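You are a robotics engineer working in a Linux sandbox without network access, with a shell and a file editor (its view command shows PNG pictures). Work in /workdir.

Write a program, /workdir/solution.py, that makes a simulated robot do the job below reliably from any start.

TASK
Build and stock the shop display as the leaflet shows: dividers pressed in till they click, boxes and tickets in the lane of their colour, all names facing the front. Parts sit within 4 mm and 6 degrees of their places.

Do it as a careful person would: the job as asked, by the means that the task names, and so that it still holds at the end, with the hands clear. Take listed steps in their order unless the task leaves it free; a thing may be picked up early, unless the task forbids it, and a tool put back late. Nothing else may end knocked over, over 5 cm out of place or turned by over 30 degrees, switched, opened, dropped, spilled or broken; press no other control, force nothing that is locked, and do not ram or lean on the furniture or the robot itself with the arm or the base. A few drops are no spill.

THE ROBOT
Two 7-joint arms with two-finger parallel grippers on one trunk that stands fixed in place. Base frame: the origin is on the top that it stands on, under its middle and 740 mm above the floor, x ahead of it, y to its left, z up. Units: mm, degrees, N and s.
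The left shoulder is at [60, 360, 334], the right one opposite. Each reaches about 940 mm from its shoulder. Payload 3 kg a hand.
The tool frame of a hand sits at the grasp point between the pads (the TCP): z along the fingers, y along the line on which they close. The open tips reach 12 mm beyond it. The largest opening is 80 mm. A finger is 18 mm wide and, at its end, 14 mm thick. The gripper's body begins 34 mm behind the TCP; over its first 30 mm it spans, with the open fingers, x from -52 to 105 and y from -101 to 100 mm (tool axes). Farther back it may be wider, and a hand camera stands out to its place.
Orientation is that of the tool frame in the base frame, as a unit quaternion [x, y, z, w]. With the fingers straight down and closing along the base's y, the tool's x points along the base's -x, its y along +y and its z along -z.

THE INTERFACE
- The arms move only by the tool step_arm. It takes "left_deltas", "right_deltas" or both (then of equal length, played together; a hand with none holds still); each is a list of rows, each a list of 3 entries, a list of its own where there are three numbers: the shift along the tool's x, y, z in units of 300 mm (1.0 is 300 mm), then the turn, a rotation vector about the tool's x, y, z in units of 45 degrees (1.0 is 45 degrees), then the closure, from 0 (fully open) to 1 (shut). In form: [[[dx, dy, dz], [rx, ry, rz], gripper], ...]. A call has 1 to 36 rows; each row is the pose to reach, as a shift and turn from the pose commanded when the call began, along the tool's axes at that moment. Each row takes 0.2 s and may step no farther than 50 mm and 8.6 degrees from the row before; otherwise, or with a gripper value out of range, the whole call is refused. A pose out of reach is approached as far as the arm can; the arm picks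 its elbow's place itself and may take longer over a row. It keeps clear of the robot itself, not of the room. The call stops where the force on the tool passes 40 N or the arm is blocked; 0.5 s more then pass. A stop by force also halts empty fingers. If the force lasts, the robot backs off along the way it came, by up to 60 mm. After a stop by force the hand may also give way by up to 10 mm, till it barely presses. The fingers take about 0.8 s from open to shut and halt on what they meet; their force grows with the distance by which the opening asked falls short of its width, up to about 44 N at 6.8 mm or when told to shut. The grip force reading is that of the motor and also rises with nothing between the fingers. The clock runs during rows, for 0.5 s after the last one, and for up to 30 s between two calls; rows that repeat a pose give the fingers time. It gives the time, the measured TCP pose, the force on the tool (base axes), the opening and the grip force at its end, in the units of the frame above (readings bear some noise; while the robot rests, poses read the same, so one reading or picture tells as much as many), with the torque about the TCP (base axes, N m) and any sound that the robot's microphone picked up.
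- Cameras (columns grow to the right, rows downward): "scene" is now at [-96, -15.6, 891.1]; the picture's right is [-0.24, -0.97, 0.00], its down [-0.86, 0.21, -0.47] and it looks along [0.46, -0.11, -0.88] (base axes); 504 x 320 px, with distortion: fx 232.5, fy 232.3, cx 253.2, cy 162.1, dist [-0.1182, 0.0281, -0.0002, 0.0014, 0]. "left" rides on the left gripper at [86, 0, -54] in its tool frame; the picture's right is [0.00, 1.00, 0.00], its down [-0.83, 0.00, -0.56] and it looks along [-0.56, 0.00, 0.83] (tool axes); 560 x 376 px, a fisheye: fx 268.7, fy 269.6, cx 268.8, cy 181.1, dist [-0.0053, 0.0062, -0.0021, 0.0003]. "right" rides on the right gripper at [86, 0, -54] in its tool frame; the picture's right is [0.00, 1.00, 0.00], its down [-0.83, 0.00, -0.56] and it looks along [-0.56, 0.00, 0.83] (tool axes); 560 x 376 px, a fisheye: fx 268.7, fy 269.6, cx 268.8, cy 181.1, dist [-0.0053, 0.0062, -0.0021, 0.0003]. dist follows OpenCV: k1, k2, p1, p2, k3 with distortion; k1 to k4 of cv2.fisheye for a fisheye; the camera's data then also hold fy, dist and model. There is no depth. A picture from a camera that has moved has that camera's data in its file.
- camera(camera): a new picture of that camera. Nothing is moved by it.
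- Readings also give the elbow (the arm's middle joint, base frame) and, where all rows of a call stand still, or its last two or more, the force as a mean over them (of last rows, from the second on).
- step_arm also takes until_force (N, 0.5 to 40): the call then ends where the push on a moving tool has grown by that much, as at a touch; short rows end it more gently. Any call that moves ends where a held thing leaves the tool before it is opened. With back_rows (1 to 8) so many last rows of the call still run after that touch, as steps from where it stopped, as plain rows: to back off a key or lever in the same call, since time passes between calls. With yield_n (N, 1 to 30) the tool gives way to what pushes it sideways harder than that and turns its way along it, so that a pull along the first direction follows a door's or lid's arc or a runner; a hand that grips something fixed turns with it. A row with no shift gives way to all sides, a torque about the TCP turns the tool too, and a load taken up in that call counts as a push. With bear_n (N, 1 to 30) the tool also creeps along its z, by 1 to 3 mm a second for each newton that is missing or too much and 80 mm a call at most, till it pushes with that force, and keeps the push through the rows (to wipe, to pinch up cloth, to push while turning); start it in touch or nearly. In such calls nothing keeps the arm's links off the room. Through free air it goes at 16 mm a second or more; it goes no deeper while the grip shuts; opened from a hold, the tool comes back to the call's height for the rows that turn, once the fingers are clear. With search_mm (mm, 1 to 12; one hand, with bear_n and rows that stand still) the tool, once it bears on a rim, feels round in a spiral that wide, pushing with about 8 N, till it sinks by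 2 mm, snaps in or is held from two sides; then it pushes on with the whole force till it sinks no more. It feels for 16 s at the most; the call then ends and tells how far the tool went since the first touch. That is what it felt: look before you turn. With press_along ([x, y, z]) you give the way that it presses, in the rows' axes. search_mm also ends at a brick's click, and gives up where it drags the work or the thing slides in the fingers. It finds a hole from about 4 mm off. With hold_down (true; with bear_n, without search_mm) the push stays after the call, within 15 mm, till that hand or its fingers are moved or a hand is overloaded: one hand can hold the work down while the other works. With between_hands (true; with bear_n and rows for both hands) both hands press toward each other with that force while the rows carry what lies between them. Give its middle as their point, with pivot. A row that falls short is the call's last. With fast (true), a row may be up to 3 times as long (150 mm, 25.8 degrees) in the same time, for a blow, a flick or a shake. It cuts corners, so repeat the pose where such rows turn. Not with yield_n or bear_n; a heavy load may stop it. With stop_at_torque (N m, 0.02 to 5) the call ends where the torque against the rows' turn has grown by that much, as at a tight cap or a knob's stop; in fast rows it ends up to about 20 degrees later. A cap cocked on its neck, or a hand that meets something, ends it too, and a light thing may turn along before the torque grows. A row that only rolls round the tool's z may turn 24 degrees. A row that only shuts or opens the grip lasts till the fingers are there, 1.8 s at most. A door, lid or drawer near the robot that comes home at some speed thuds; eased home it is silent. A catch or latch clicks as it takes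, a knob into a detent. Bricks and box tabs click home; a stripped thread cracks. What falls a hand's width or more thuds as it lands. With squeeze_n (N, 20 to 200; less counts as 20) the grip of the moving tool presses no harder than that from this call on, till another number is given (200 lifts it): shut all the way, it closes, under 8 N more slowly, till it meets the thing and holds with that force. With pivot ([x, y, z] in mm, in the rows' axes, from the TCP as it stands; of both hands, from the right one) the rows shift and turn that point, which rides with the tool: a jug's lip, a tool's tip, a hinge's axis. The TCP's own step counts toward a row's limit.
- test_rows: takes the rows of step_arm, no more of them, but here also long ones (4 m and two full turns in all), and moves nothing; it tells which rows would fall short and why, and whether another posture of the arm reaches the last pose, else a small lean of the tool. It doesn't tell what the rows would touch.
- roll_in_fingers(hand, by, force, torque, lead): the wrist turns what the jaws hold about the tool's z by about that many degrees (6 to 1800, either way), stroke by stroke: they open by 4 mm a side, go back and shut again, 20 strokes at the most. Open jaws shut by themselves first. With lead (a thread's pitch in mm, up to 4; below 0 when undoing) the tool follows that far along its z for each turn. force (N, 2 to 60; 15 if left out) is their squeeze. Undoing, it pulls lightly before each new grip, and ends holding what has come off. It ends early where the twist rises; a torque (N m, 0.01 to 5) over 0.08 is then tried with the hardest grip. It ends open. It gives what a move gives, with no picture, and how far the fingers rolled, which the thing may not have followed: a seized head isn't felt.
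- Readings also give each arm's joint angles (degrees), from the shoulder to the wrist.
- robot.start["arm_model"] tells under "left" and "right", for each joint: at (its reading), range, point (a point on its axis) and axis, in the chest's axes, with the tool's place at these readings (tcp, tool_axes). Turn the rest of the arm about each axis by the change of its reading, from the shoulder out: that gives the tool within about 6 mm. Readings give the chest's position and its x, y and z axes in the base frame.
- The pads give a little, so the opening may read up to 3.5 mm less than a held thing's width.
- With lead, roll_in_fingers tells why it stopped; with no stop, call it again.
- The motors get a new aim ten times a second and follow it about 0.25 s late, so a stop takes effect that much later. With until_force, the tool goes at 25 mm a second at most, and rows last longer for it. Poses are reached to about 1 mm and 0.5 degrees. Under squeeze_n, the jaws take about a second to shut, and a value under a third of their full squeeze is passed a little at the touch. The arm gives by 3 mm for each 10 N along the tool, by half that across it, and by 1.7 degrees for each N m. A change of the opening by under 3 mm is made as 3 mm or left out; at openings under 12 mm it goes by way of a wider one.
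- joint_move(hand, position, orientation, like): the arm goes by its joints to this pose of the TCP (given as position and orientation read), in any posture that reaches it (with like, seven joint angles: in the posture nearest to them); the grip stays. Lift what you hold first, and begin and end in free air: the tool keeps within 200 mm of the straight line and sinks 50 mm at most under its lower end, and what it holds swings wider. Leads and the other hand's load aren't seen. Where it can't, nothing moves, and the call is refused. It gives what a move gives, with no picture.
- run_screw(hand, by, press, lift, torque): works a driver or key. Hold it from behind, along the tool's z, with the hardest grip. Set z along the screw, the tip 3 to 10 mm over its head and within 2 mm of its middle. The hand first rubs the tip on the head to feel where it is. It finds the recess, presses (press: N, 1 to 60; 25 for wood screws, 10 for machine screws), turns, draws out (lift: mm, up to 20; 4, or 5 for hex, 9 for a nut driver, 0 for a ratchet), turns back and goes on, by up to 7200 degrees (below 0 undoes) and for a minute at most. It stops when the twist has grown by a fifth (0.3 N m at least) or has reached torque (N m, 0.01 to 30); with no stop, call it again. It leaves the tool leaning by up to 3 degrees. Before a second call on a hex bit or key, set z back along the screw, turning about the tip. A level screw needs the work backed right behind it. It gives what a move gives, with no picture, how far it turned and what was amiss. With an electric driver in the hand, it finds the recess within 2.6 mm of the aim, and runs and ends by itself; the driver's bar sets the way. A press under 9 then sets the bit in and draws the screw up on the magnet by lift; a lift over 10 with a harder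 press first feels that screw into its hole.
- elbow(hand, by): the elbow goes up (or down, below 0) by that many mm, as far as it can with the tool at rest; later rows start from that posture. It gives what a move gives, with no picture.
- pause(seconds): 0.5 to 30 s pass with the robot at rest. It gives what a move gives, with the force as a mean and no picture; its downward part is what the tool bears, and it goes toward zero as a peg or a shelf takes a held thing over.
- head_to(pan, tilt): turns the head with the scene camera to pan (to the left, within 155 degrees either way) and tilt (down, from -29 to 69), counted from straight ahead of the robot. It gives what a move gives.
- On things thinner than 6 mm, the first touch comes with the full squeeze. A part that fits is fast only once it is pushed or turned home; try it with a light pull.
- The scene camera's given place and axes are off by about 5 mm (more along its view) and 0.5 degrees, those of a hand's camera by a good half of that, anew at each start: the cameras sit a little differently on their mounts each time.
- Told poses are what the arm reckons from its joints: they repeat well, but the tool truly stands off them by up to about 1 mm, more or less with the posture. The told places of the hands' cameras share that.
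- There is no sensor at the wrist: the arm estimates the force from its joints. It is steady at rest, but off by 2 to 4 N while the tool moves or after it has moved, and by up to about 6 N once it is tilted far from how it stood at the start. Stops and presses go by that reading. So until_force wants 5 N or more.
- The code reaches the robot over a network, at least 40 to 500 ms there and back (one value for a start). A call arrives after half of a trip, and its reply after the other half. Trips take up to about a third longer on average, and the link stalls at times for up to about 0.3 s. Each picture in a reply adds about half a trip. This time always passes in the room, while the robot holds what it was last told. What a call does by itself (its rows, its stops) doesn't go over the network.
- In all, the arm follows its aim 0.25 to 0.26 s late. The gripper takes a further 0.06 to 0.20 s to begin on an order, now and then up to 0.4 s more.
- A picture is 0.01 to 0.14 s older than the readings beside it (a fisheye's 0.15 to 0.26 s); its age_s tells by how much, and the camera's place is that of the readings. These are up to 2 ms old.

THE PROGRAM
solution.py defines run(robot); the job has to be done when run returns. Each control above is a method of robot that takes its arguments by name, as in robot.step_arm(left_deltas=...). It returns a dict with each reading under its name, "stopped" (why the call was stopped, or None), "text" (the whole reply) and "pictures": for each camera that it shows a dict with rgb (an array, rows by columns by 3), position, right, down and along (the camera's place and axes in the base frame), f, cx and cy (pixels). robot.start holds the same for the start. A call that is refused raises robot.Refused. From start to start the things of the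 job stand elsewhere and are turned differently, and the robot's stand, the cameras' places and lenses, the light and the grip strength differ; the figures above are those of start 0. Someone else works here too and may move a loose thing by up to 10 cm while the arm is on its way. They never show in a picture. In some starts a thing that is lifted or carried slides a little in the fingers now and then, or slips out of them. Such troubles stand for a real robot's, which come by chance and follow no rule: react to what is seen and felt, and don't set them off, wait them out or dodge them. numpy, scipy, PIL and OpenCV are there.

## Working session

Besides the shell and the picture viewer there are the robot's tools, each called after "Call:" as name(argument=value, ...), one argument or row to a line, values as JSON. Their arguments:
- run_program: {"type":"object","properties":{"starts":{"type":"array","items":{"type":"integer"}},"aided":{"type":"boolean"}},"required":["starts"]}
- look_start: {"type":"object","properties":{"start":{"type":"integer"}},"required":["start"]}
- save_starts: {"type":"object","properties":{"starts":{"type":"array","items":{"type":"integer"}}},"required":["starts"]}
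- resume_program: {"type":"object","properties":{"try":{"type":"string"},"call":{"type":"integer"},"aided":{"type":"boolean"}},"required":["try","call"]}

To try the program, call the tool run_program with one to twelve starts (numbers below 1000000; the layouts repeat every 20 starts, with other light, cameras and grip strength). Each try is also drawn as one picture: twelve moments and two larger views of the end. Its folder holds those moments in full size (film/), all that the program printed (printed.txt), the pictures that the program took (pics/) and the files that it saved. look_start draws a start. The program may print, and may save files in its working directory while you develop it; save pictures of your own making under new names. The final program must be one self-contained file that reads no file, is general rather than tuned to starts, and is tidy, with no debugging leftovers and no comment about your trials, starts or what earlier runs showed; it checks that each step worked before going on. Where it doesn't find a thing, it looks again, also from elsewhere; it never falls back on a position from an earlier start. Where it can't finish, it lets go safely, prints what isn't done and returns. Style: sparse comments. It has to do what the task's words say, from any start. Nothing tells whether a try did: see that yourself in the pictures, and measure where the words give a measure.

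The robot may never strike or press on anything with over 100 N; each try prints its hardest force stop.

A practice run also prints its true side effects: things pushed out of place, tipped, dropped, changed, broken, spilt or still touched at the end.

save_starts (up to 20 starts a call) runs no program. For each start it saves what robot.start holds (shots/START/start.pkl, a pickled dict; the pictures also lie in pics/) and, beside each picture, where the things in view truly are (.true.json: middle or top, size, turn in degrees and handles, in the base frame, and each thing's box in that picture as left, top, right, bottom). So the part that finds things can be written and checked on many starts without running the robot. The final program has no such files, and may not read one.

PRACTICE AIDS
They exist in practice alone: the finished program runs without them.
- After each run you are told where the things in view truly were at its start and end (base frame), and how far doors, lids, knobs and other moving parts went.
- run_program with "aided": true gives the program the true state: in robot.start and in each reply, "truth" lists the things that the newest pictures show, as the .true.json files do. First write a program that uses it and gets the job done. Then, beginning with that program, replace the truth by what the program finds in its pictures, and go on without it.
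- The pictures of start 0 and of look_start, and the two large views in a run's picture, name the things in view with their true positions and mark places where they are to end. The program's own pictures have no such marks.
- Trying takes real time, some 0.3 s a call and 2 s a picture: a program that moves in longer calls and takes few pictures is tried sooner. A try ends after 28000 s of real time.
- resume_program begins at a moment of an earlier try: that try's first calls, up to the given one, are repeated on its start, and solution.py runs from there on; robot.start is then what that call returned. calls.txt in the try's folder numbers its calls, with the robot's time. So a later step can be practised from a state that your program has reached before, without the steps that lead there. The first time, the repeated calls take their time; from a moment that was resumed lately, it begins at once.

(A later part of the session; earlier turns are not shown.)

```bash
cd /workdir && cat src/a_geometry.py src/c_arm.py
```

```text
"""Builds and stocks the shop display: dividers, rail, boxes, back panel, tickets."""
from collections import Counter
from contextlib import suppress
from dataclasses import dataclass, replace
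from functools import lru_cache
from itertools import islice, pairwise, product

import cv2
import numpy as np
from scipy.ndimage import binary_fill_holes, gaussian_filter1d
from scipy.spatial.transform import Rotation

X, Y, Z = np.eye(3)
DOWN = np.diag([-1.0, 1.0, -1.0])


class Trouble(Exception):
    """A step did not work; the caller looks again and retries."""


class Blocked(Trouble):
    """The arm cannot get there."""


class Misfit(Trouble):
    """A part does not fit where the base is thought to be."""


# ---------------------------------------------------------------- geometry

def rot(v):
    return cv2.Rodrigues(np.radians(np.asarray(v, float)))[0]


def rotvec(R):
    return Rotation.from_matrix(R[:3, :3]).as_rotvec(degrees=True)


def pose(t=(0, 0, 0), R=np.eye(3)):
    T = np.eye(4)
    T[:3, :3], T[:3, 3] = R, t
    return T


def inv(T):
    return pose(-T[:3, :3].T @ T[:3, 3], T[:3, :3].T)


def carry(T, points):
    return np.asarray(points, float) @ T[:3, :3].T + T[:3, 3]


def shifted(T, d):
    return pose(T[:3, 3] + d, T[:3, :3])


def at_height(T, z):
    return shifted(T, Z * (z - T[2, 3]))


def backed(T, distance):
    return shifted(T, -distance * T[:3, 2])


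def raised(tool, distance):
    """The tool, drawn up along the plane of its pads."""
    return shifted(tool, distance * unit(Z - tool[2, 1] * tool[:3, 1]))


def twist(v, about=np.zeros(3)):
    """Shift by v[:3] and turn by v[3:] about a point."""
    R = rot(v[3:])
    return pose(about + v[:3] - R @ about, R)


def unit(v):
    return v / (np.linalg.norm(v, axis=-1, keepdims=True) + 1e-9)


def cross(a, b):
    return np.array([a[1] * b[2] - a[2] * b[1], a[2] * b[0] - a[0] * b[2], a[0] * b[1] - a[1] * b[0]])


def angle(a, b):
    return np.degrees(np.arccos(np.clip(unit(a) @ unit(b), -1, 1)))


def heading(T):
    return np.degrees(np.arctan2(-T[0, 1], T[1, 1]))


def skew(T, frame):
    """How far T is from standing square to the frame, whichever way round."""
    return (heading(T) - heading(frame) + 90) % 180 - 90


def grid(*axes):
    return np.stack(np.meshgrid(*axes, indexing='ij'), -1).reshape(-1, len(axes))


class Prism:
    """A convex, anticlockwise (x, z) outline drawn out along y."""

    def __init__(self, outline, y0, y1):
        y0, y1 = sorted((y0, y1))
        p = np.array(outline, float)
        n = len(p)
        self.corners = np.array([(x, y, z) for y in (y0, y1) for x, z in p])
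        side = np.roll(p, -1, 0) - p
        self.normals = np.r_[unit(np.c_[side[:, 1], np.zeros(n), -side[:, 0]]), [-Y, Y]]
        self.offsets = np.r_[(self.normals[:n] * self.corners[:n]).sum(1), -y0, y1]
        self.edges = [e for i in range(n) for e in (
            (i, (i + 1) % n, i, n), (n + i, n + (i + 1) % n, i, n + 1), (i, n + i, i, (i - 1) % n))]


def block(x0, x1, y0, y1, z0, z1):
    (x0, x1), (z0, z1) = sorted((x0, x1)), sorted((z0, z1))
    return Prism([(x0, z0), (x1, z0), (x1, z1), (x0, z1)], y0, y1)


def drum(radius, y0, y1, middle=(0, 0)):
    turns = np.arange(16) * np.pi / 8
    return Prism(radius * np.c_[np.cos(turns), np.sin(turns)] + middle, y0, y1)


class Shape:
    """A union of prisms, with sample points on its edges."""

    def __init__(self, prisms, step=None):
        self.prisms = prisms
        corners = np.concatenate([p.corners for p in prisms])
        self.lo, self.hi = corners.min(0), corners.max(0)
        self.middle, self.radius = (self.lo + self.hi) / 2, np.linalg.norm(self.hi - self.lo) / 2
        self.corners = grid(*zip(self.lo, self.hi))
        if step:
            self.sample_edges(step)

    def distance(self, points):
        return np.min([(points @ p.normals.T - p.offsets).max(-1) for p in self.prisms], 0)

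    def sample_edges(self, step):
        rows = []
        for p in self.prisms:
            for a, b, f, g in p.edges:
                a, b = p.corners[a], p.corners[b]
                n = max(2, int(np.linalg.norm(b - a) / step))
                rows += [(a + (b - a) * (k + 0.5) / n, unit(b - a), p.normals[f], p.normals[g])
                         for k in range(n)]
        at, along, f, g = np.array(rows).transpose(1, 0, 2)
        t = (np.arange(24) + 0.5) * np.pi / 12
        ring = np.cos(t)[:, None, None] * f + np.sin(t)[:, None, None] * np.cross(along, f)
        buried = (self.distance(at + 0.2 * ring) < 0).sum(0)
        keep = (buried != 12) & (buried < 24)
        self.at, self.along, self.faces = at[keep], along[keep], np.stack([f, g])[:, keep]
        self.convex = buried[keep] < 12

    def hides(self, eye, points):
        d = points - eye
        near = 1 - 0.4 / np.linalg.norm(d, axis=1)
        hidden = np.zeros(len(points), bool)
        if not (np.linalg.norm(np.cross(unit(d), self.middle - eye), axis=1) < self.radius).any():
            return hidden
        for p in self.prisms:
            rate = d @ p.normals.T + 1e-9
            t = (p.offsets - 0.05 - p.normals @ eye) / rate
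            enter = np.where(rate < 0, t, -np.inf).max(1)
            leave = np.where(rate > 0, t, np.inf).min(1)
            hidden |= (enter < leave) & (enter < near) & (leave > 0)
        return hidden


# The kit. A part's x runs to its back, y to the left, z up from its foot.
LANES = {'teal': 54.0, 'orange': 0.0, 'purple': -54.0}
SLOTS = (81.0, 27.0, -27.0, -81.0)
KIT = {('panel', 'panel'): 1, **{('box', c): 2 for c in LANES}, **{('ticket', c): 1 for c in LANES},
       ('divider', 'divider'): 4, ('rail', 'rail'): 1}
BOARD = 9.0


def notched(height):
    cuts = [-91] + [y + s * 2.5 for y in sorted(SLOTS) for s in (-1, 1)] + [91]
    return [block(-2, 2, -91, 91, 14.3, height)] + [
        block(-2, 2, a, b, 0, 14.3) for a, b in zip(cuts[::2], cuts[1::2])]


def lane(y):
    return [block(-39.2, -6.2, y - 23.6, y + 23.6, 9, 21), block(-6.2, 39.2, y - 24.5, y + 24.5, 9, 44.4),
            block(-6.2, 1.6, y - 21.6, y + 21.6, 44.4, 50)]


BASE = Shape(
    [block(-62, 62, -96, 96, 0, 9)] + [b for y in LANES.values() for b in lane(y)]
    + [block(-39.2, 39.2, s * 84.6, s * 91, 9, 21) for s in (1, -1)]
    + [block(s * 53, s * 58, y - 2.8, y + 2.8, 9, 17) for s in (1, -1) for y in SLOTS], 4)
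LABEL = block(-133, -113, -82, 82, -1, 0)
DIVIDER = Shape(
    [Prism([(-39.5, 0), (39.5, 0), (39.5, 60), (34.6, 66), (-35.8, 41.8), (-39.5, 35.5)], -2, 2),
     block(-44.5, -39.5, -2, 2, 0, 14), block(39.5, 44.5, -2, 2, 0, 14),
     block(-52, -44.5, -2, 2, 0, 25.2), block(44.5, 52, -2, 2, 0, 38.5)], 2)
RAIL = Shape(notched(34) + [b for y in LANES.values() for b in (
    block(-9, -6, y - 23.5, y + 23.5, 0, 14), block(-6, -2, y - 23.5, y + 23.5, 0, 3))], 2.5)
FRAMED_RAIL = Shape(RAIL.prisms + [block(x, x + 3, -95, 95, 0, 4) for x in (-13, 3)]
                    + [block(-10, 3, y, y + 3, 0, 4) for y in (-95, 92)], 2.5)
PANEL = Shape(notched(152), 3)
BOX = Shape([block(-12.75, 12.75, -22.75, 22.75, 0, 71.8)], 2)
TICKET = Shape([block(-1.5, 1.5, -20, 20, 0, 38)], 1.5)
SHAPES = {
    'base': BASE, 'divider': DIVIDER, 'rail': RAIL, 'panel': PANEL, 'box': BOX, 'ticket': TICKET,
    'divider holder': Shape([block(a * 22, a * 38, b * 3, b * 7.4, 0, 14) for a in (1, -1) for b in (1, -1)], 2),
    'ticket holder': Shape([block(a * 2.4, a * 6.5, -18.6, 18.6, 0, 11.7) for a in (1, -1)], 1.5),
    'panel holder': Shape([block(a * 3, a * 8, b * 46, b * 64, 0, 14) for a in (1, -1) for b in (1, -1)], 2),
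    # The kit's board and the shop's furniture, seen from the base.
    'board': Shape([block(-140, 140, -400, 400, -9, -2)], 10),
    'furniture': Shape([Prism([(149, -9), (400, -9), (400, 265), (349, 265)], 60, 600),
                        drum(59, -640, -50, (310, 78)), block(243, 380, -75, -5, -9, -4),
                        Prism([(248, -9), (372, -9), (328, 98), (292, 98)], -55, -25),
                        block(-400, 600, -700, -640, -9, 900)], 15),
    'column': Shape([drum(106, 0, 480)], 40),
    'unseen': Shape([block(-150, 150, 140, 440, 0, 75), block(-150, 150, -440, -140, 0, 70),
                     block(85, 130, -440, -165, 0, 155)], 20),
    'pole': Shape([block(-60, 65, -60, 60, 0, 900)], 20)}

# The hand, in the tool's frame.
BODY = [(-19, 19, 101, -64, -34), (-25, 25, 101, -100, -64), (-52, -19, 25, -82, -42), (74, 105, 16, -86, -47),
        (25, 74, 8, -98, -68), (-45, 45, 45, -220, -100)]
MOUNT = pose((86.2, 0, -54.5), np.array([[0, -0.8269, -0.5624], [1, 0, 0], [0, -0.5624, 0.8269]]))


def fingers(opening, grow=0.0):
    return [block(-x - grow, x + grow, s * (opening / 2 + y0 - grow), s * (opening / 2 + y1 + grow),
                  z0 - grow, z1 + grow)
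            for s in (1, -1) for x, y0, y1, z0, z1 in (
                (9, 0, 14, -6, 12), (10, 6, 21, -14, -6), (10.5, 8, 27, -34, -14))]


@lru_cache(None)
def hand(opening):
    body = [block(x0 - 3, x1 + 3, -y - 3, y + 3, z0, z1 + 3) for x0, x1, y, z0, z1 in BODY]
    return Shape(body + fingers(opening), 6)


def hand_turn(yaw, tilt=0.0):
    """Fingers down, turned by yaw; a positive tilt lifts the camera's side."""
    return rot(Z * yaw) @ rot(Y * tilt) @ DOWN


def fingertip(R, way):
    """From the TCP to the point of the shut fingertips that leads along that way."""
    return R @ (9 * np.clip(20 * R[:, 0] @ way, -1, 1), 0, 12)


def aimed(target, yaw, down, distance):
    """The tool pose whose camera looks at the target."""
    R = hand_turn(yaw, down - 55.8)
    return pose(np.asarray(target) - R @ (distance * MOUNT[:3, 2] + MOUNT[:3, 3]), R)



# ---------------------------------------------------------------- arms

UPPER_ARM, FOREARM, FLANGE = 327, 393, 207


class Arm:
    def __init__(self, robot, name):
        self.robot, self.name = robot, name
        self.side = 1 if name == 'left' else -1
        self.shoulder = np.array([60.0, 360 * self.side, 334])
        self.home = self.aloft(135 if name == 'left' else 0)
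        self.limit = -215 if name == 'left' else -360
        self.mount_error, self.wood, self.base = np.eye(4), None, None
        self.load, self.hold, self.width, self.origin = None, None, 0, None
        self.heard = ''
        self.read(robot.start)
        self.aim = self.tool
        self.asked = min(self.opening, 80.0)

    def read(self, reply):
        name = self.name
        self.tool = pose(reply[name + '_position'], Rotation.from_quat(reply[name + '_orientation']).as_matrix())
        self.force = np.array(reply[name + '_contact_force'])
        self.opening, self.sag = reply[name + '_grip_width'], abs(reply[name + '_joint angles'][2])
        self.heard += ' '.join(line for line in reply['text'].split('\n') if line.startswith('heard'))

    def bearing(self, T):
        x, y, _ = backed(T, FLANGE)[:3, 3] - self.shoulder
        return np.degrees(np.arctan2(y, x))

    def split(self, T):
        """The tool's lean, its turn, and the turn's distance from the middle of the wrist's range."""
        axis = cross(-Z, T[:3, 2])
        lean = unit(axis) * np.degrees(np.arctan2(np.linalg.norm(axis), -T[2, 2]))
        middle = self.bearing(T) - 45 * self.side
        off = (heading(rot(-lean) @ T[:3, :3]) - middle + 180) % 360 - 180
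        return lean, middle + off, off

    def stretch(self, T):
        flange = backed(T, FLANGE)[:3, 3] - self.shoulder
        out = unit(flange * (1, 1, 0))
        return np.linalg.norm(flange - 88 * unit(out - (out @ T[:3, 2]) * T[:3, 2]))

    def roll(self, T):
        """How far the last joint is from the middle of its range, with the elbow straight up."""
        flange = backed(T, FLANGE)[:3, 3] - self.shoulder
        hinge = unit(cross(Z, flange))
        for _ in range(3):
            wrist = flange - 88 * cross(T[:3, 2], hinge)
            far = np.clip(np.linalg.norm(wrist), 100, 715)
            dip = 12 + np.degrees(np.arccos((far ** 2 + FOREARM ** 2 - UPPER_ARM ** 2) / (2 * far * FOREARM)))
            hinge = unit(cross(rot(dip * unit(cross(Z, wrist))) @ wrist, T[:3, 2]))
        rough = self.split(T)[2]
        roll = np.degrees(np.arctan2(-hinge @ T[:3, 0], hinge @ T[:3, 1])) + 45 * self.side
        return max(abs(rough), abs(rough + (roll - rough + 180) % 360 - 180))

    def reaches(self, T):
        return (T[2, 2] < -0.25 and T[1, 3] * self.side > self.limit and 220 < self.stretch(T) < 705
                and self.roll(T) < 155)

    def strain(self, T):
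        """Grows toward the end of the wrist's range, with the reach, and near the other arm's column."""
        apart = np.linalg.norm((backed(T, FLANGE)[:3, 3] - self.shoulder * (1, -1, 1))[:2])
        return max(0, self.roll(T) - 125) / 20 + self.stretch(T) / 400 + max(0, 215 - apart) / 10

    def outward(self, T):
        """The pose, moved away from the shoulder if the elbow cannot fold that far."""
        for _ in range(30):
            if self.stretch(T) > 220:
                break
            T = shifted(T, 6 * unit((T[:3, 3] - self.shoulder) * (1, 1, 0)))
        return T

    def aloft(self, bearing, off=0.0):
        """An upright pose at the shoulder's height, in that direction from it."""
        return pose(self.shoulder + rot(Z * bearing) @ (430, 0, -14), hand_turn(bearing - 45 * self.side + off))

    def above(self, T):
        """The pose aloft that is nearest to T and clear of the wall."""
        bearing = np.clip(self.bearing(T), -60 if self.side > 0 else -20, 60)
        return self.aloft(bearing, np.clip(self.split(T)[2], -140, 140))

    def line(self, A, B, step=35.0, turn=7.5):
        (lean0, yaw0, _), (lean1, yaw1, _) = self.split(A), self.split(B)
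        d = B[:3, 3] - A[:3, 3]
        n = int(np.ceil(max(1, np.linalg.norm(d) / step,
                            np.hypot(np.linalg.norm(lean1 - lean0), yaw1 - yaw0) / turn)))
        return [pose(A[:3, 3] + d * t, rot(lean0 + (lean1 - lean0) * t) @ hand_turn(yaw0 + (yaw1 - yaw0) * t))
                for t in np.arange(1, n + 1) / n]

    def through(self, goals, step=35.0, turn=7.5):
        return [T for A, B in pairwise([self.aim, *goals]) for T in self.line(A, B, step, turn)]

    def rows(self, path):
        back, rows, turn = inv(self.aim), [], np.zeros(3)
        for D in (back @ T for T in path):
            v = rotvec(D)
            turn = min(v, v - 360 * unit(v), key=lambda w: np.linalg.norm(w - turn))
            rows.append([list(D[:3, 3] / 300), list(turn / 45), float(1 - self.asked / 80)])
        return {self.name + '_deltas': rows}

    def manages(self, goals):
        """Asks the robot whether the arm gets through these poses."""
        path = self.through(goals, 200, 45)
        try:
            return 'short' not in self.robot.test_rows(**self.rows(path))['text']
        except self.robot.Refused:
            return False

    def play(self, path, touching=False, **options):
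        """Runs through the poses; True if the guard on the force ended the move."""
        while path:
            back = inv(self.aim)
            n = next((k for k, T in enumerate(path[:36]) if np.linalg.norm(rotvec(back @ T)) > 165), 36)
            part, path = path[:n], path[n:]
            try:
                reply = self.robot.step_arm(**self.rows(part), **options)
            except self.robot.Refused as refusal:
                raise Blocked(str(refusal)) from None
            self.read(reply)
            start, self.aim = self.aim, part[-1]
            miss = self.tool[:3, 3] - self.aim[:3, 3]
            lean = rotvec(self.tool @ inv(self.aim))
            if reply['stopped']:
                self.aim = self.tool
                if 'until_force' in options and 'the force on the tool' in reply['stopped']:
                    return True
                raise (Blocked if 'blocked' in reply['stopped'] else Trouble)(reply['stopped'].split(';')[0])
            if touching:
                if 'out of reach' in reply['text']:
                    self.aim = self.tool
                    break
                continue
            if np.linalg.norm(miss) > 5 or np.linalg.norm(lean) > 3:
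                self.aim = self.tool
                raise Blocked(f'the {self.name} arm fell short')
            # Rows count from the commanded pose, which is only known through the readings.
            gain = min(1.0, 0.4 + np.linalg.norm(self.aim[:3, 3] - start[:3, 3]) / 300)
            self.aim = pose(self.aim[:3, 3] + gain * miss, rot(0.3 * lean) @ self.aim[:3, :3])
        return False

    def move(self, *goals, step=35.0, **options):
        return self.play(self.through([T for goal in goals for T in (goal, goal)], step), **options)

    def swing(self, T):
        """Goes by the joints, into the posture with the elbow straight up."""
        if abs(self.bearing(T) - self.bearing(self.aim)) > 105:
            self.swing(self.aloft((self.bearing(T) + self.bearing(self.aim)) / 2))
        like = [-self.side * self.bearing(T), 0, 0, 140, 0, 45, self.side * self.split(T)[2] - 45]
        for _ in range(3):
            with suppress(self.robot.Refused):
                reply = self.robot.joint_move(hand=self.name, position=list(T[:3, 3]), like=like,
                                              orientation=list(Rotation.from_matrix(T[:3, :3]).as_quat()))
                break
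        else:
            raise Blocked(f'the {self.name} arm cannot swing round')
        self.read(reply)
        self.aim = self.tool if reply['stopped'] else T
        if reply['stopped']:
            raise Blocked(reply['stopped'].split(';')[0])

    def grip(self, opening, **options):
        self.asked = opening
        self.play([self.aim] * 2, touching=True, **options)

    def holds(self):
        return self.opening > max(self.width - 4, 1.5)

    def look(self):
        return View(self.robot.camera(camera=self.name)['pictures'][self.name], self)
```

```bash
cd /workdir && cat src/b_vision.py; ls runs | tail -12; cat dev/resume.sh; cat dev/ed.py
```

```text
class Thing:
    def __init__(self, kind, T, colour=None, shape=None):
        self.kind, self.shape, self.pose = kind, shape or SHAPES[kind], T
        self.colour = colour or kind
        self.quality = self.seen = self.evidence = self.inside = self.plain = 0.0
        self.placed = self.handled = self.studied = False

    def at(self, T):
        return Thing(self.kind, T, self.colour, self.shape)

    @property
    def middle(self):
        return carry(self.pose, self.shape.middle)

    @property
    def upright(self):
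        return self.pose[2, 2] > 0.985

    @property
    def flat(self):
        return np.abs(self.pose[2, :3]).max() > 0.9995

    @property
    def absent(self):
        return self.seen > 30 and self.quality < 0.3

    @property
    def heights(self):
        z = carry(self.pose, self.shape.at)[:, 2]
        return z.min(), z.max()

    def distance(self, points):
        return self.shape.distance(carry(inv(self.pose), points))

    def sits_at(self, T):
        return (np.linalg.norm(self.middle - self.at(T).middle) < (4.5 if self.kind == 'ticket' else 3.5)
                and np.linalg.norm(rotvec(self.pose @ inv(T))) < 5)

    def __str__(self):
        return self.kind if self.colour == self.kind else f'{self.colour} {self.kind}'


# ---------------------------------------------------------------- pictures

def ramp(x, lo, hi):
    return np.clip((x - lo) / (hi - lo), 0, 1)


def sample(image, uv):
    flat = np.ascontiguousarray(uv, np.float32).reshape(-1, 2)
    padded = np.resize(flat, (len(flat) // 1024 + 1, 1024, 2))
    out = cv2.remap(image, padded, None, cv2.INTER_LINEAR)
    return out.reshape(-1, *image.shape[2:])[:len(flat)].reshape(uv.shape[:-1] + image.shape[2:])


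# The lanes' colours against grey: red over green and blue over green.
TINTS = {'teal': (-1, 0), 'orange': (0.6, -0.8), 'purple': (0.5, 0.85)}


class View:
    def __init__(self, picture, arm=None):
        self.arm, self.rgb = arm, picture['rgb']
        axes = np.array([picture['right'], picture['down'], picture['along']]).T
        self.told = pose(picture['position'], Rotation.from_matrix(axes).as_matrix())
        self.focal = np.array([picture['f'], picture['fy']])
        self.centre = np.array([picture['cx'], picture['cy']])
        self.dist, self.fisheye = picture['dist'], picture['model'] == 'fisheye'
        soft = cv2.GaussianBlur(self.rgb.astype(np.float32), (0, 0), 0.7)
        self.tone = np.log(soft + 40)
        r, g, b = np.log(soft + 4).transpose(2, 0, 1)
        self.hue = np.dstack([r - g, b - g, (r + g + b) / 3])
        self.open = np.pad(np.ones(np.subtract(r.shape, 10), np.float32), 5)
        self.maps = {}
        if arm:
            rows, columns = np.indices(r.shape)
            palm = [block(-19, 20, y, y + 20, -64, -33) for y in range(-100, 100, 20)]
            self.open *= np.hypot(columns - self.centre[0], rows - self.centre[1]) < 280
            self.open *= 1 - self.cover(palm + fingers(arm.opening, 1.0), arm.tool, 2)

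    def camera(self):
        return self.told @ self.arm.mount_error if self.arm else self.told

    def lens(self, p):
        k = self.dist
        r = np.hypot(p[..., 0], p[..., 1]) + 1e-9
        if self.fisheye:
            t = np.minimum(np.arctan2(r, p[..., 2]), 1.6)
            bent = t * np.polyval([k[3], k[2], k[1], k[0], 1], t * t)
        else:
            t = r / np.maximum(p[..., 2], 1)
            bent = t * np.polyval([k[4], k[1], k[0], 1], t * t)
        return p[..., :2] * (bent / r)[..., None] * self.focal + self.centre

    def project(self, points):
        return self.lens(carry(inv(self.camera()), points))

    def cover(self, prisms, T, grow):
        mask = np.zeros(self.open.shape, np.uint8)
        t = np.linspace(0, 1, 9)[:, None, None]
        for p in prisms:
            a, b = p.corners[np.array(p.edges)[:, :2].T]
            uv = self.project(carry(T, (a + t * (b - a)).reshape(-1, 3)))
            cv2.fillConvexPoly(mask, cv2.convexHull(np.round(uv).astype(np.int32)), 1)
        return cv2.dilate(mask, np.ones((2 * grow + 1,) * 2, np.uint8))

    def shows(self, points, others):
        seen = sample(self.open, self.project(points)) > 0.99
        for thing in others:
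            back = inv(thing.pose)
            seen &= ~thing.shape.hides(carry(back, self.camera()[:3, 3]), carry(back, points))
        return seen

    def wood(self):
        if self.arm and self.arm.wood is not None:
            return self.arm.wood
        return np.median(self.hue[self.open > 0, :2], 0) + (0.18, -0.3)

    def likeness(self, colour):
        """How much each pixel looks like that colour, judged against the board's wood."""
        if colour not in self.maps:
            u, v = (self.hue[..., :2] - self.wood()).transpose(2, 0, 1)
            light = self.hue[..., 2]
            if colour == 'wood':
                like = ramp(-np.hypot(u, v), -0.16, -0.1)
            elif colour == 'header':
                like = ramp(u, 0.3, 0.6) * ramp(v, 0.1, 0.25)
            elif colour == 'teal':
                like = ramp(-u, 0.42, 0.6)
            elif colour == 'orange':
                like = ramp(u - v, 0.25, 0.45) * ramp(-v, 0.05, 0.2)
            elif colour == 'purple':
                like = ramp(v + 0.5 * u, 0.45, 0.62) * ramp(v - u, 0.25, 0.4)
            elif colour == 'panel':
                like = ramp(u + 0.4 * v, 0.02, 0.1) * ramp(v, 0.13, 0.22) * ramp(u - v, -0.5, -0.38)
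            else:
                around = cv2.morphologyEx(light, cv2.MORPH_CLOSE, np.ones((35, 35), np.uint8))
                dull = ramp(-np.hypot(u + 0.15, v - 0.3), -0.5, -0.35)
                if colour == 'rail':
                    grey = ramp(-np.hypot(u + 0.2, v - 0.37), -0.16, -0.09) * ramp(u + v, 0.07, 0.13)
                    like = np.maximum(grey, ramp(around - light, 0.3, 0.7) * dull)
                else:
                    like = (ramp(v - 0.5 * u, 0.09, 0.18) * ramp(-np.abs(u + 0.45 * v), -0.13, -0.07)
                            * ramp(light - around, -0.9, -0.6) * dull)
            self.maps[colour] = like.astype(np.float32)
        return self.maps[colour]

    def ink(self, colour, uv, seen):
        """How far the print hides a part's own colour at these pixels."""
        if colour == 'panel':
            return sample(self.likeness('header'), uv)
        tint = sample(self.hue, uv)[:, :2] - self.wood() - (-0.2, 0.37)
        depth = tint @ unit(np.array(TINTS[colour]))
        return 1 - ramp(depth / max(np.percentile(depth[seen], 85), 0.4), 0.25, 0.85)

    def votes(self, colour, others):
        """For or against a part of that colour at each pixel; neither where a known thing accounts for it."""
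        like = np.maximum(self.likeness(colour), self.likeness('header') * (colour == 'panel'))
        like = cv2.morphologyEx(like, cv2.MORPH_CLOSE, np.ones((9, 9), np.uint8))
        if colour in LANES:
            like = np.maximum(like, binary_fill_holes(like > 0.5) & (like <= 0.5))
        pro, con = like * self.open, (1 - like) * self.open
        for thing in others:
            con *= 1 - self.cover(thing.shape.prisms, thing.pose, 1)
            if thing.kind == 'base':
                lanes = {c: self.cover(lane(y), thing.pose, 2) for c, y in LANES.items()}
                plate = self.cover(BASE.prisms, thing.pose, 2) > sum(lanes.values()) * (colour == 'divider')
                pro *= 1 - lanes.get(colour, plate | (self.cover([LABEL], thing.pose, 3) > 0))
            elif colour not in LANES or colour == thing.colour:
                pro *= 1 - self.cover(thing.shape.prisms, thing.pose, 2)
        return cv2.GaussianBlur(pro - con, (0, 0), 1.5)


class Edges:
    """The edges of a thing that a view should show, and the picture's profile across them."""

    def __init__(self, view, thing, others, reach):
        shape, T = thing.shape, thing.pose
        eye = carry(inv(T), view.camera()[:3, 3])
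        facing = ((eye - shape.at) * shape.faces).sum(-1) > 0
        clipped = thing.kind == 'ticket' and abs(T[2, 0]) < 0.3 and thing.heights[0] < BOARD + 5
        k = np.flatnonzero(facing.any(0) & (carry(T, shape.at)[:, 2] > (BOARD + 13 if clipped else -np.inf)))
        k = k[view.shows(carry(T, shape.at[k]), [thing] + others)]
        self.view, self.at = view, shape.at[k]
        self.outline = (shape.convex & ~facing.all(0))[k]
        self.uv = view.project(carry(T, self.at))
        along = view.project(carry(T, self.at + shape.along[k])) - self.uv
        self.length = np.linalg.norm(along, axis=1)
        along = unit(along)
        out = view.project(carry(T, self.at + 0.3 * shape.faces[:, k].sum(0))) - self.uv
        self.normal = along[:, ::-1] * (-1, 1)
        self.normal *= np.where((self.normal * out).sum(1) < 0, -1, 1)[:, None]
        self.steps = np.arange(-reach, reach + 0.1, 0.5)
        self.across = self.uv[:, None] + self.steps[:, None] * self.normal[:, None]
        strip = sum(sample(view.tone, self.across + s * along[:, None]) for s in (-1.5, 0, 1.5)) / 3
        self.strength = np.linalg.norm(np.gradient(strip, 0.5, axis=1), axis=2) * sample(view.open, self.across)

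    def response(self, colour):
        response = self.strength / (self.strength + 0.08)
        if colour != 'base':
            like = self.view.likeness(colour)
            step = 1.5 * self.normal[:, None]
            leaving = sample(like, self.across - step) - sample(like, self.across + step)
            response = response + 0.7 * self.outline[:, None] * leaving
        return response

    def nearest(self, within):
        """The offset of the strongest edge nearby, and its weight."""
        s = self.strength
        peak = (s[:, 1:-1] >= s[:, 2:]) & (s[:, 1:-1] > s[:, :-2])
        score = peak * s[:, 1:-1] * np.exp(-0.5 * (self.steps[1:-1] / (0.6 * within)) ** 2)
        j, i = score.argmax(1) + 1, np.arange(len(s))
        a, b, c = s[i, j - 1], s[i, j], s[i, j + 1]
        offset = self.steps[j] + np.clip(0.25 * (a - c) / (a - 2 * b + c - 1e-9), -0.5, 0.5)
        return offset, peak.any(1) * ramp(b, 0.02, 0.12) * np.minimum(self.length, 1)

    def rates(self, T, moves, camera=False):
        """Pixels that each edge shifts by, for each small move of the thing or the camera."""
        back = inv(self.view.camera())
        return np.array([((self.view.lens(carry(inv(M) @ back @ T if camera else back @ T @ M, self.at))
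                           - self.uv) * self.normal).sum(1) for M in moves]).T


def best_offset(rates, response):
    rng = np.random.default_rng(0)
    best, rows = np.zeros((1, rates.shape[1])), np.arange(len(rates))
    for scale, blur in ((1.0, 4.0), (0.4, 2.5), (0.15, 1.2), (0.06, 0.7)):
        x = np.r_[best, best[rng.integers(len(best), size=1000)] + scale * rng.normal(size=(1000, best.shape[1]))]
        column = np.clip(np.round(2 * x @ rates.T).astype(int) + response.shape[1] // 2, 0, response.shape[1] - 1)
        score = gaussian_filter1d(response, blur, axis=1)[rows, column].mean(1) - 0.003 * (x ** 2).sum(1)
        best = x[np.argsort(-score)[:12]]
    return best[0]


def fit(thing, views, others, freedom, searches=1, calibrate=None):
    """Moves a copy of the thing onto the edges in the views. Each row of freedom is a likely twist."""
    freedom = np.diag(freedom) if np.ndim(freedom) == 1 else freedom
    thing = thing.at(thing.pose)
    moves = [twist(0.1 * row) for row in freedom]
    mounting = np.diag([3, 3, 3, 0.4, 0.4, 0.4])
    drift = np.zeros(len(moves) + (6 if calibrate else 0))
    for within in [None] * searches + [2.5, 1.8, 1.3, 1.3]:
        edges = [Edges(view, thing, others, 3 if within else 28) for view in views]
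        edges = [e for e in edges if len(e.at)]
        if sum(len(e.at) for e in edges) < 12:
            return thing
        rates = 10 * np.concatenate([e.rates(thing.pose, moves) for e in edges])
        if calibrate:
            rates = np.c_[rates, 10 * np.concatenate(
                [e.rates(thing.pose, [twist(0.1 * row) for row in mounting], True) for e in edges])]
        if within:
            offset, weight = np.concatenate([e.nearest(within) for e in edges], axis=1)
            x = np.zeros(len(drift))
            for _ in range(6):
                w = weight / (1 + ((offset - rates @ x) / (0.5 * within)) ** 2) ** 2
                x = np.linalg.solve(rates.T @ (rates * w[:, None]) + np.eye(len(x)), rates.T @ (w * offset) - drift)
        else:
            every = len(rates) // 700 + 1
            x = best_offset(rates[::every], np.concatenate([e.response(thing.colour) for e in edges])[::every])
        drift += x
        thing.pose = thing.pose @ twist(x[:len(moves)] @ freedom)
        if calibrate:
            calibrate.mount_error = calibrate.mount_error @ twist(x[len(moves):] @ mounting)
    length = np.concatenate([np.minimum(e.length, 1) for e in edges])
    outline = length * np.concatenate([e.outline for e in edges])
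    miss = offset - rates @ x
    # Each view may be off by a pixel or so as a whole.
    for e, k in zip(edges, np.split(np.arange(len(miss)), np.cumsum([len(e.at) for e in edges]))):
        pull = e.normal.T * weight[k] / (1 + miss[k] ** 2 / 2)
        miss[k] -= e.normal @ np.linalg.solve(pull @ e.normal + 2 * np.eye(2), pull @ miss[k]) * (len(edges) > 1)
    hit = (np.abs(miss) < 1.0) * ramp(weight / (length + 1e-9), 0, 0.3)
    thing.seen = outline.sum()
    thing.quality = hit @ outline / (thing.seen + 5)
    thing.evidence = (hit - 0.4) @ length
    if thing.kind != 'base':
        inside = np.concatenate([sample(e.view.likeness(thing.colour), e.uv - 2 * e.normal) for e in edges])
        thing.inside = inside @ outline / (thing.seen + 1e-9)
        thing.quality *= ramp(thing.inside, 0, 0.45)
    return thing


def standing(kind, colour, views, others, lo, hi, count):
    """Upright poses on the board where the views agree on the thing's colour, and not around it."""
    shape, cell = SHAPES[kind], 2.0
    levels = shape.hi[2] * np.array([0.3, 0.6, 0.9])
    xs, ys = (np.arange(lo[k], hi[k], cell) for k in (0, 1))
    points = grid(xs, ys, BOARD + levels)
    votes, counts = 0, 0
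    for view in views:
        free = view.open.copy()
        for thing in others:
            free *= 1 - view.cover(thing.shape.prisms, thing.pose, 1)
        both = sample(np.dstack([free * (2 * view.likeness(colour) - 1), free]), view.project(points))
        votes, counts = votes + both[:, 0], counts + both[:, 1]
    votes = (votes / (counts + 0.7)).reshape(len(xs), len(ys), -1).astype(np.float32)
    rest = pose(-shape.middle * (1, 1, 0))
    half = int(np.linalg.norm((shape.hi - shape.lo)[:2]) / 2 / cell) + 6
    span = cell * np.arange(-half, half + 1)
    gap = shape.distance(carry(inv(rest), grid(span, span, levels))).reshape(len(span), len(span), -1)
    inner, rim = ramp(-gap, -1, 0.5), (gap > 4) & (gap < 10)
    kernel = (inner / inner.sum() - 0.6 * rim / rim.sum()).astype(np.float32)
    yaws = np.arange(0, 360 if kind == 'divider' else 180, 180 // (half + 4))
    scores = []
    for yaw in yaws:
        turned = cv2.warpAffine(kernel, cv2.getRotationMatrix2D((half, half), int(yaw), 1), kernel.shape[:2])
        turned = turned.reshape(kernel.shape)
        scores.append(sum(cv2.filter2D(votes[..., k], -1, turned[..., k], borderType=cv2.BORDER_REPLICATE)
                          for k in range(len(levels))))
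    best, turn = np.max(scores, 0), yaws[np.argmax(scores, 0)]
    found = []
    while len(found) < count and best.max() > 0.28:
        i, j = np.unravel_index(best.argmax(), best.shape)
        found.append(Thing(kind, pose((xs[i], ys[j], BOARD), rot(Z * turn[i, j])) @ rest, colour))
        cv2.circle(best, (int(j), int(i)), 10, -1, -1)
    return found


def skin(shape, step):
    """Points on the faces of a shape's bounds, with normals as long as the area that each stands for."""
    size = shape.hi - shape.lo
    points, normals = [], []
    for (k, axis), sign in product(enumerate((X, Y, Z)), (-1, 1)):
        cells = np.where(axis, 1, np.ceil(size / step))
        at = shape.lo + (grid(*map(np.arange, cells)) + 0.5) * size / cells
        at = at[shape.distance(at) < 3] + sign * axis * size / 2
        points += list(at - shape.middle)
        normals += [sign * axis * size.prod() / size[k] / cells.prod()] * len(at)
    return np.array(points), np.array(normals)


def tumbled(kind, colour, views, others, furniture, lo, hi, count):
    """Poses, any way up, in which the thing's outline covers most of its colour and little else."""
    shape, rng = SHAPES[kind], np.random.default_rng(0)
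    at, normals = skin(shape, np.sqrt((shape.hi - shape.lo) @ np.roll(shape.hi - shape.lo, 1) / 45))
    maps = [view.votes(colour, others) for view in views]

    def score(turns, middles):
        R = turns.as_matrix().transpose(0, 2, 1)
        points = at @ R + middles[:, None]
        over = (np.abs(carry(inv(others[0].pose), points)[..., :2]) < SHAPES['board'].hi[:2]).all(-1)
        rise = np.maximum((BOARD * over - points[..., 2]).max(1), 0)
        middles[:, 2] += rise
        points[..., 2] += rise[:, None]
        return sum((np.maximum((unit(view.camera()[:3, 3] - points) * (normals @ R)).sum(-1), 0)
                    * sample(votes, view.project(points))).sum(1) for view, votes in zip(views, maps))

    seeds = grid(np.arange(lo[0], hi[0], 5), np.arange(lo[1], hi[1], 5), np.arange(3, 100, 7))
    agreed = np.mean([sample(cv2.blur(votes, (9, 9)), view.project(seeds)) for view, votes in zip(views, maps)], 0)
    remote = seeds[:, 2] + np.linalg.norm(seeds[:, :2] - (lo + hi)[:2] / 2, axis=1)
    seeds, agreed = seeds[agreed > 0.2], (agreed / (1 + remote / 400))[agreed > 0.2]
    agreed[np.any([thing.distance(seeds) < 0 for thing in others + furniture], 0)] = 0
    found = []
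    while len(found) < count and agreed.max(initial=0) > 0.12:
        seed = seeds[agreed.argmax()]
        turns = Rotation.from_quat(rng.normal(size=(3000, 4)))
        turns = Rotation.concatenate([turns[:1500], Rotation.from_rotvec(rng.uniform(0, 7, (1500, 1)) * Z)
                                      * Rotation.create_group('O')[rng.integers(24, size=1500)]])
        middles = seed + rng.normal(size=(3000, 3)) * (0.35 * shape.radius, 0.35 * shape.radius, 5)
        for keep, scale in ((80, 1), (50, 0.8), (30, 0.6), (20, 0.4), (10, 0.25), (5, 0.15)):
            best = np.resize(np.argsort(-score(turns, middles))[:keep], 1000)
            noise = scale * rng.normal(size=(2, 1000, 3)) * (np.arange(1000) >= keep)[:, None]
            turns = Rotation.from_rotvec(8 / shape.radius * noise[0]) * turns[best]
            middles = middles[best] + 5 * noise[1]
        k = score(turns, middles).argmax()
        found.append(Thing(kind, pose(middles[k], turns[k].as_matrix()) @ pose(-shape.middle), colour))
        agreed[(found[-1].distance(seeds) < 10) | (np.linalg.norm(seeds - seed, axis=1) < 25)] = 0
    return found


STANDING = {'box': [4, 4, 0.7, 0.5, 0.5, 8], 'ticket': [3, 3, 0.5, 0.3, 0.5, 6], 'divider': [4, 3, 0.7, 2, 0.3, 3],
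            'rail': [3, 5, 0.7, 0.3, 1, 2], 'panel': [4, 5, 0.7, 0.3, 3, 2]}
# What is printed on the parts: how much of each patch is inked, and where it lies.
PRINT = {'box': [(1.0, block(-14, -12, -19.5, 19.5, 23.8, 50.2)), (0.35, block(-14, -12, -18, 18, 57, 63.5)),
                 (0.9, block(12, 14, -18.5, 18.5, 4.5, 27)), (0.15, block(12, 14, -19, 19, 33, 66)),
                 (0.35, block(-2.2, 2.2, -19, 19, 71, 73))]
         + [(0.8, block(-14, -12, y - 2.5, y + 2.5, 11.4, 16.4)) for y in (-13.8, -4.6, 4.6, 13.8)],
         'ticket': [(1.0, block(-2, -1, -16, 16, 21, 34.5)), (0.3, block(-2, -1, -14, 14, 13.5, 19))],
         'panel': [(1.0, block(-3, -1, -91, 91, 112, 152))]}


def twists_about(point, axes, sizes):
    """Shifts along and turns about three axes through a point."""
    rows = np.diag(np.asarray(sizes, float)).reshape(6, 2, 3) @ axes.T
    rows[:, 0] -= np.cross(np.radians(rows[:, 1]), point)
    return rows.reshape(6, 6)


def looseness(thing):
    """The twists by which a thing at rest may be off its supposed pose."""
    if thing.upright:
        return np.diag(STANDING[thing.kind])
    sizes = [4, 4, 0.7, 0.5, 0.5, 5] if thing.flat else [4, 4, 3, 4, 4, 5]
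    return twists_about(thing.shape.middle, thing.pose[:3, :3].T, sizes)


def flips(thing):
    return [thing.pose @ twist(np.r_[0, 0, 0, v], thing.shape.middle) for v in (0 * Z, 180 * X, 180 * Z, 180 * Y)]


def laid_flat(thing, broad=False):
    """The thing as it would rest on its lowest face, or on a broad one, on the board or the table."""
    axes = thing.pose[:3, :3].T[[np.argmin(thing.shape.hi - thing.shape.lo)] if broad else ...]
    up = max(np.r_[axes, -axes], key=lambda axis: axis[2])
    thing = thing.at(twist(np.r_[0, 0, 0, unit(np.cross(up, Z)) * angle(up, Z)], thing.middle) @ thing.pose)
    low = thing.heights[0]
    return thing.at(shifted(thing.pose, Z * (BOARD * (low > BOARD / 2) - low)))


def centred(thing):
    """The thing's pose, moved so that it rests on the origin."""
    return shifted(thing.pose, -np.r_[thing.middle[:2], thing.heights[0]])


def printed(kind, points):
    return sum(level * (Shape([patch]).distance(points) < 0) for level, patch in PRINT[kind])


def face_shift(ticket, view):
    """How far the view shows a ticket's printed face from where it should be; None if it shows none."""
    around = grid([-1.5], np.arange(-30, 31), np.arange(0, 52))
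    ink = view.ink(ticket.colour, view.project(carry(ticket.pose, around)), around[:, 0] < 0)
    wanted = np.maximum(printed('ticket', around), np.abs(around[:, 1]) > 20)
    ink, wanted = (values.reshape(61, 52).astype(np.float32) for values in (ink, wanted))
    match = cv2.matchTemplate(ink, cv2.GaussianBlur(wanted[7:54, 8:38], (0, 0), 1.2), cv2.TM_CCOEFF_NORMED)
    y, z = np.unravel_index(match.argmax(), match.shape)
    return (0, y - 7, z - 8) if match.max() > 0.58 else None


def read_print(thing, views, others):
    """Turns a symmetric thing the way its print shows; also tells how plain that is, from 0 to 1."""
    shape, step = thing.shape, thing.shape.radius / 40
    at, normals = skin(shape, step)
    inner = ((np.abs(at) < shape.hi - shape.middle - 2) | (normals != 0)).all(1)
    at, normals = carry(thing.pose, at[inner] + shape.middle), unit(normals[inner]) @ thing.pose[:3, :3].T
    weight, ink = 1e-9, 0
    for view in views:
        sight = view.camera()[:3, 3] - at
        w = (ramp((unit(sight) * normals).sum(1), 0.15, 0.6) * ramp(step / np.linalg.norm(sight, axis=1), 0.001, 0.006)
             * view.shows(at, others) * (at[:, 2] > BOARD + 13 * thing.upright))
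        if w.any():
            weight, ink = weight + w, ink + w * view.ink(thing.colour, view.project(at), w > 0)
    poses = flips(thing)
    if thing.kind == 'ticket':
        poses += flips(thing.at(thing.pose @ twist(np.r_[0, 0, 0, 90 * X], shape.middle)))
    prints = np.array([printed(thing.kind, carry(inv(T), at)) for T in poses])
    misfit = (np.minimum(weight, 1) * (prints - ink / weight) ** 2).sum(1) - 25 * np.array([T[2, 2] for T in poses])
    best = misfit.argmin()
    difference = (np.minimum(weight, 1) * (prints - prints[best]) ** 2).sum(1)
    rivals = [k for k, T in enumerate(poses) if k != best and (T[2, 2] > 0.9 or poses[best][2, 2] < 0.9)]
    thing.pose = poses[best]
    return ((misfit - misfit[best]) / (difference + 60))[rivals].min()


def settle(guess, views, others):
    """Fits a thing from a rough pose, whichever way round; plain tells how sure that is."""
    kind, handled = guess.kind, guess.handled
    if guess.upright and abs(guess.pose[2, 3] - BOARD) < 7:
        guess = laid_flat(guess)
    ways = [guess.pose] if kind in PRINT else flips(guess)[::2 if guess.upright else 1]
    fits = [fit(Thing(kind, T, guess.colour), views, others, looseness(guess), 2) for T in ways]
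    if kind == 'rail' and guess.upright:
        framed = (fit(Thing(kind, T, shape=FRAMED_RAIL), views, others, looseness(guess), 2) for T in ways)
        fits = [b if b.evidence > a.evidence and abs(skew(b.pose, others[0].pose)) < 2 else a
                for a, b in zip(fits, framed)]
    best, *rest = sorted(fits, key=lambda t: -t.evidence)
    if kind == 'ticket' and guess.upright and handled:
        leaning = max((fit(best.at(best.pose @ twist(np.r_[0, 0, 0, lean * Y], 25 * Z)), views, others, looseness(best))
                       for lean in (8, -8)), key=lambda t: t.evidence)
        best = leaning if leaning.evidence > 1.15 * best.evidence else best
    flat = laid_flat(best)
    on_edge = kind == 'ticket' and np.abs(best.pose[2, 1:3]).max() > 0.96
    if (not guess.upright and np.linalg.norm(flat.middle - best.middle) < 5
            and (on_edge or np.abs(best.pose[2, :3]).max() > 0.99)):
        flat = fit(flat, views, others, looseness(flat) / 2)
        best = flat if on_edge or flat.evidence > 0.85 * best.evidence else best
    if rest:
        best.plain = (best.evidence - rest[0].evidence) / max(best.evidence, 60) * (best.evidence > 0)
    return best


def refit(thing, goal, views, others):
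    """The fit at the goal, or a clearly better one above it, where a part would be that has not gone in."""
    starts = (thing.at(shifted(goal, Z * rise)) for rise in (0, 7, 14, 21))
    seated, *proud = (fit(start, views, others, looseness(start) / 2) for start in starts)
    best = max(proud, key=lambda t: t.evidence)
    return best if thing.kind != 'divider' and best.evidence > 1.25 * seated.evidence + 15 else seated


def sift(found, others, furniture, count):
    """The best fits that rest on something, are clear of other things, and are no pictures on the leaflet."""
    kept = []
    for thing in sorted(found, key=lambda t: -t.quality - 0.12 * t.upright):
        edges = carry(thing.pose, thing.shape.at)
        core = (edges + thing.middle) / 2
        if (thing.quality > (0.4 if thing.kind == 'ticket' and thing.upright else 0.5)
                and (edges[:, 2].min() < BOARD + 20 or any(other.distance(edges).min() < 8 for other in others))
                and all((other.distance(core) < 0).mean() < 0.05 for other in others + kept)
                and all(np.median(other.distance(core)) > 9 for other in furniture)):
            kept.append(thing)
    return kept[:count]


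def detect(kind, colour, views, others, furniture, lo, hi, count):
    found = [settle(guess, views, others) for guess in standing(kind, colour, views, others, lo, hi, count + 3)]
    sure = [thing for thing in sift(found, others, furniture, count) if thing.quality > 0.75]
    if len(sure) < count:
        found += [settle(guess, views, others + sure)
                  for guess in tumbled(kind, colour, views, others + sure, furniture, lo, hi, count - len(sure) + 3)]
    return sift(found, others, furniture, count)


def spot_base(view):
    """The base's rough pose, from its three coloured lanes."""
    places = grid(np.arange(150, 600, 4), np.arange(-350, 350, 4), [BOARD])
    best = (0.6, None)
    for yaw in range(-45, 46, 5):
        R = rot(Z * yaw)
        shares = []
        for colour, lane in LANES.items():
            tops = np.array([(x, lane + y, 21 if x < -6 else 44) for x in (-35, -20, 5, 20, 35) for y in (-18, 0, 18)])
            shares.append(sample(view.likeness(colour), view.project(places[:, None] + tops @ R.T)).mean(1))
        score = np.mean(shares, 0) * (np.min(shares, 0) > 0.4) - abs(yaw) / 1000
        if score.max() > best[0]:
            best = score.max(), pose(places[score > score.max() - 0.03].mean(0), R)
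    return best[1]
057_start264
058_start264
059_start264
060_start264
061_start259
061_start266
061_start268
061_start269
061_start270
061_start271
061_start272
061_start273
#!/bin/bash
# resume.sh RUN LOGCALL [LASTSTAGE] : resumes at the last snapshot at or before that log index
cd /workdir; dev/build.sh $EXTRA >/dev/null
python - "$@" <<'P'
import sys,pickle,zlib,base64
run,k=sys.argv[1],int(sys.argv[2]); last=int(sys.argv[3]) if len(sys.argv)>3 else 99
tag,call,s=[x for x in pickle.load(open(f'runs/{run}/snaps.pkl','rb')) if (x[0] if isinstance(x[0],int) else x[0][1])<=k][-1]
pt=None if isinstance(tag,int) else [float(v) for v in tag[2]]
open('solution.py','a').write(f'_RESUME = ({k}, {base64.b64encode(zlib.compress(s))!r}, {last}, {call}, {pt})\n'); print('tag',tag,'call',call)
P
def sub(f,a,b):
    f={'A':'src/a_geometry.py','B':'src/b_vision.py','C':'src/c_arm.py','D':'src/d_plan.py','J':'src/e_job.py','Z':'src/zz_dev.py'}.get(f,f); f='/workdir/'+f
    s=open(f).read(); assert s.count(a)==1,(f,a,s.count(a)); open(f,'w').write(s.replace(a,b))
```

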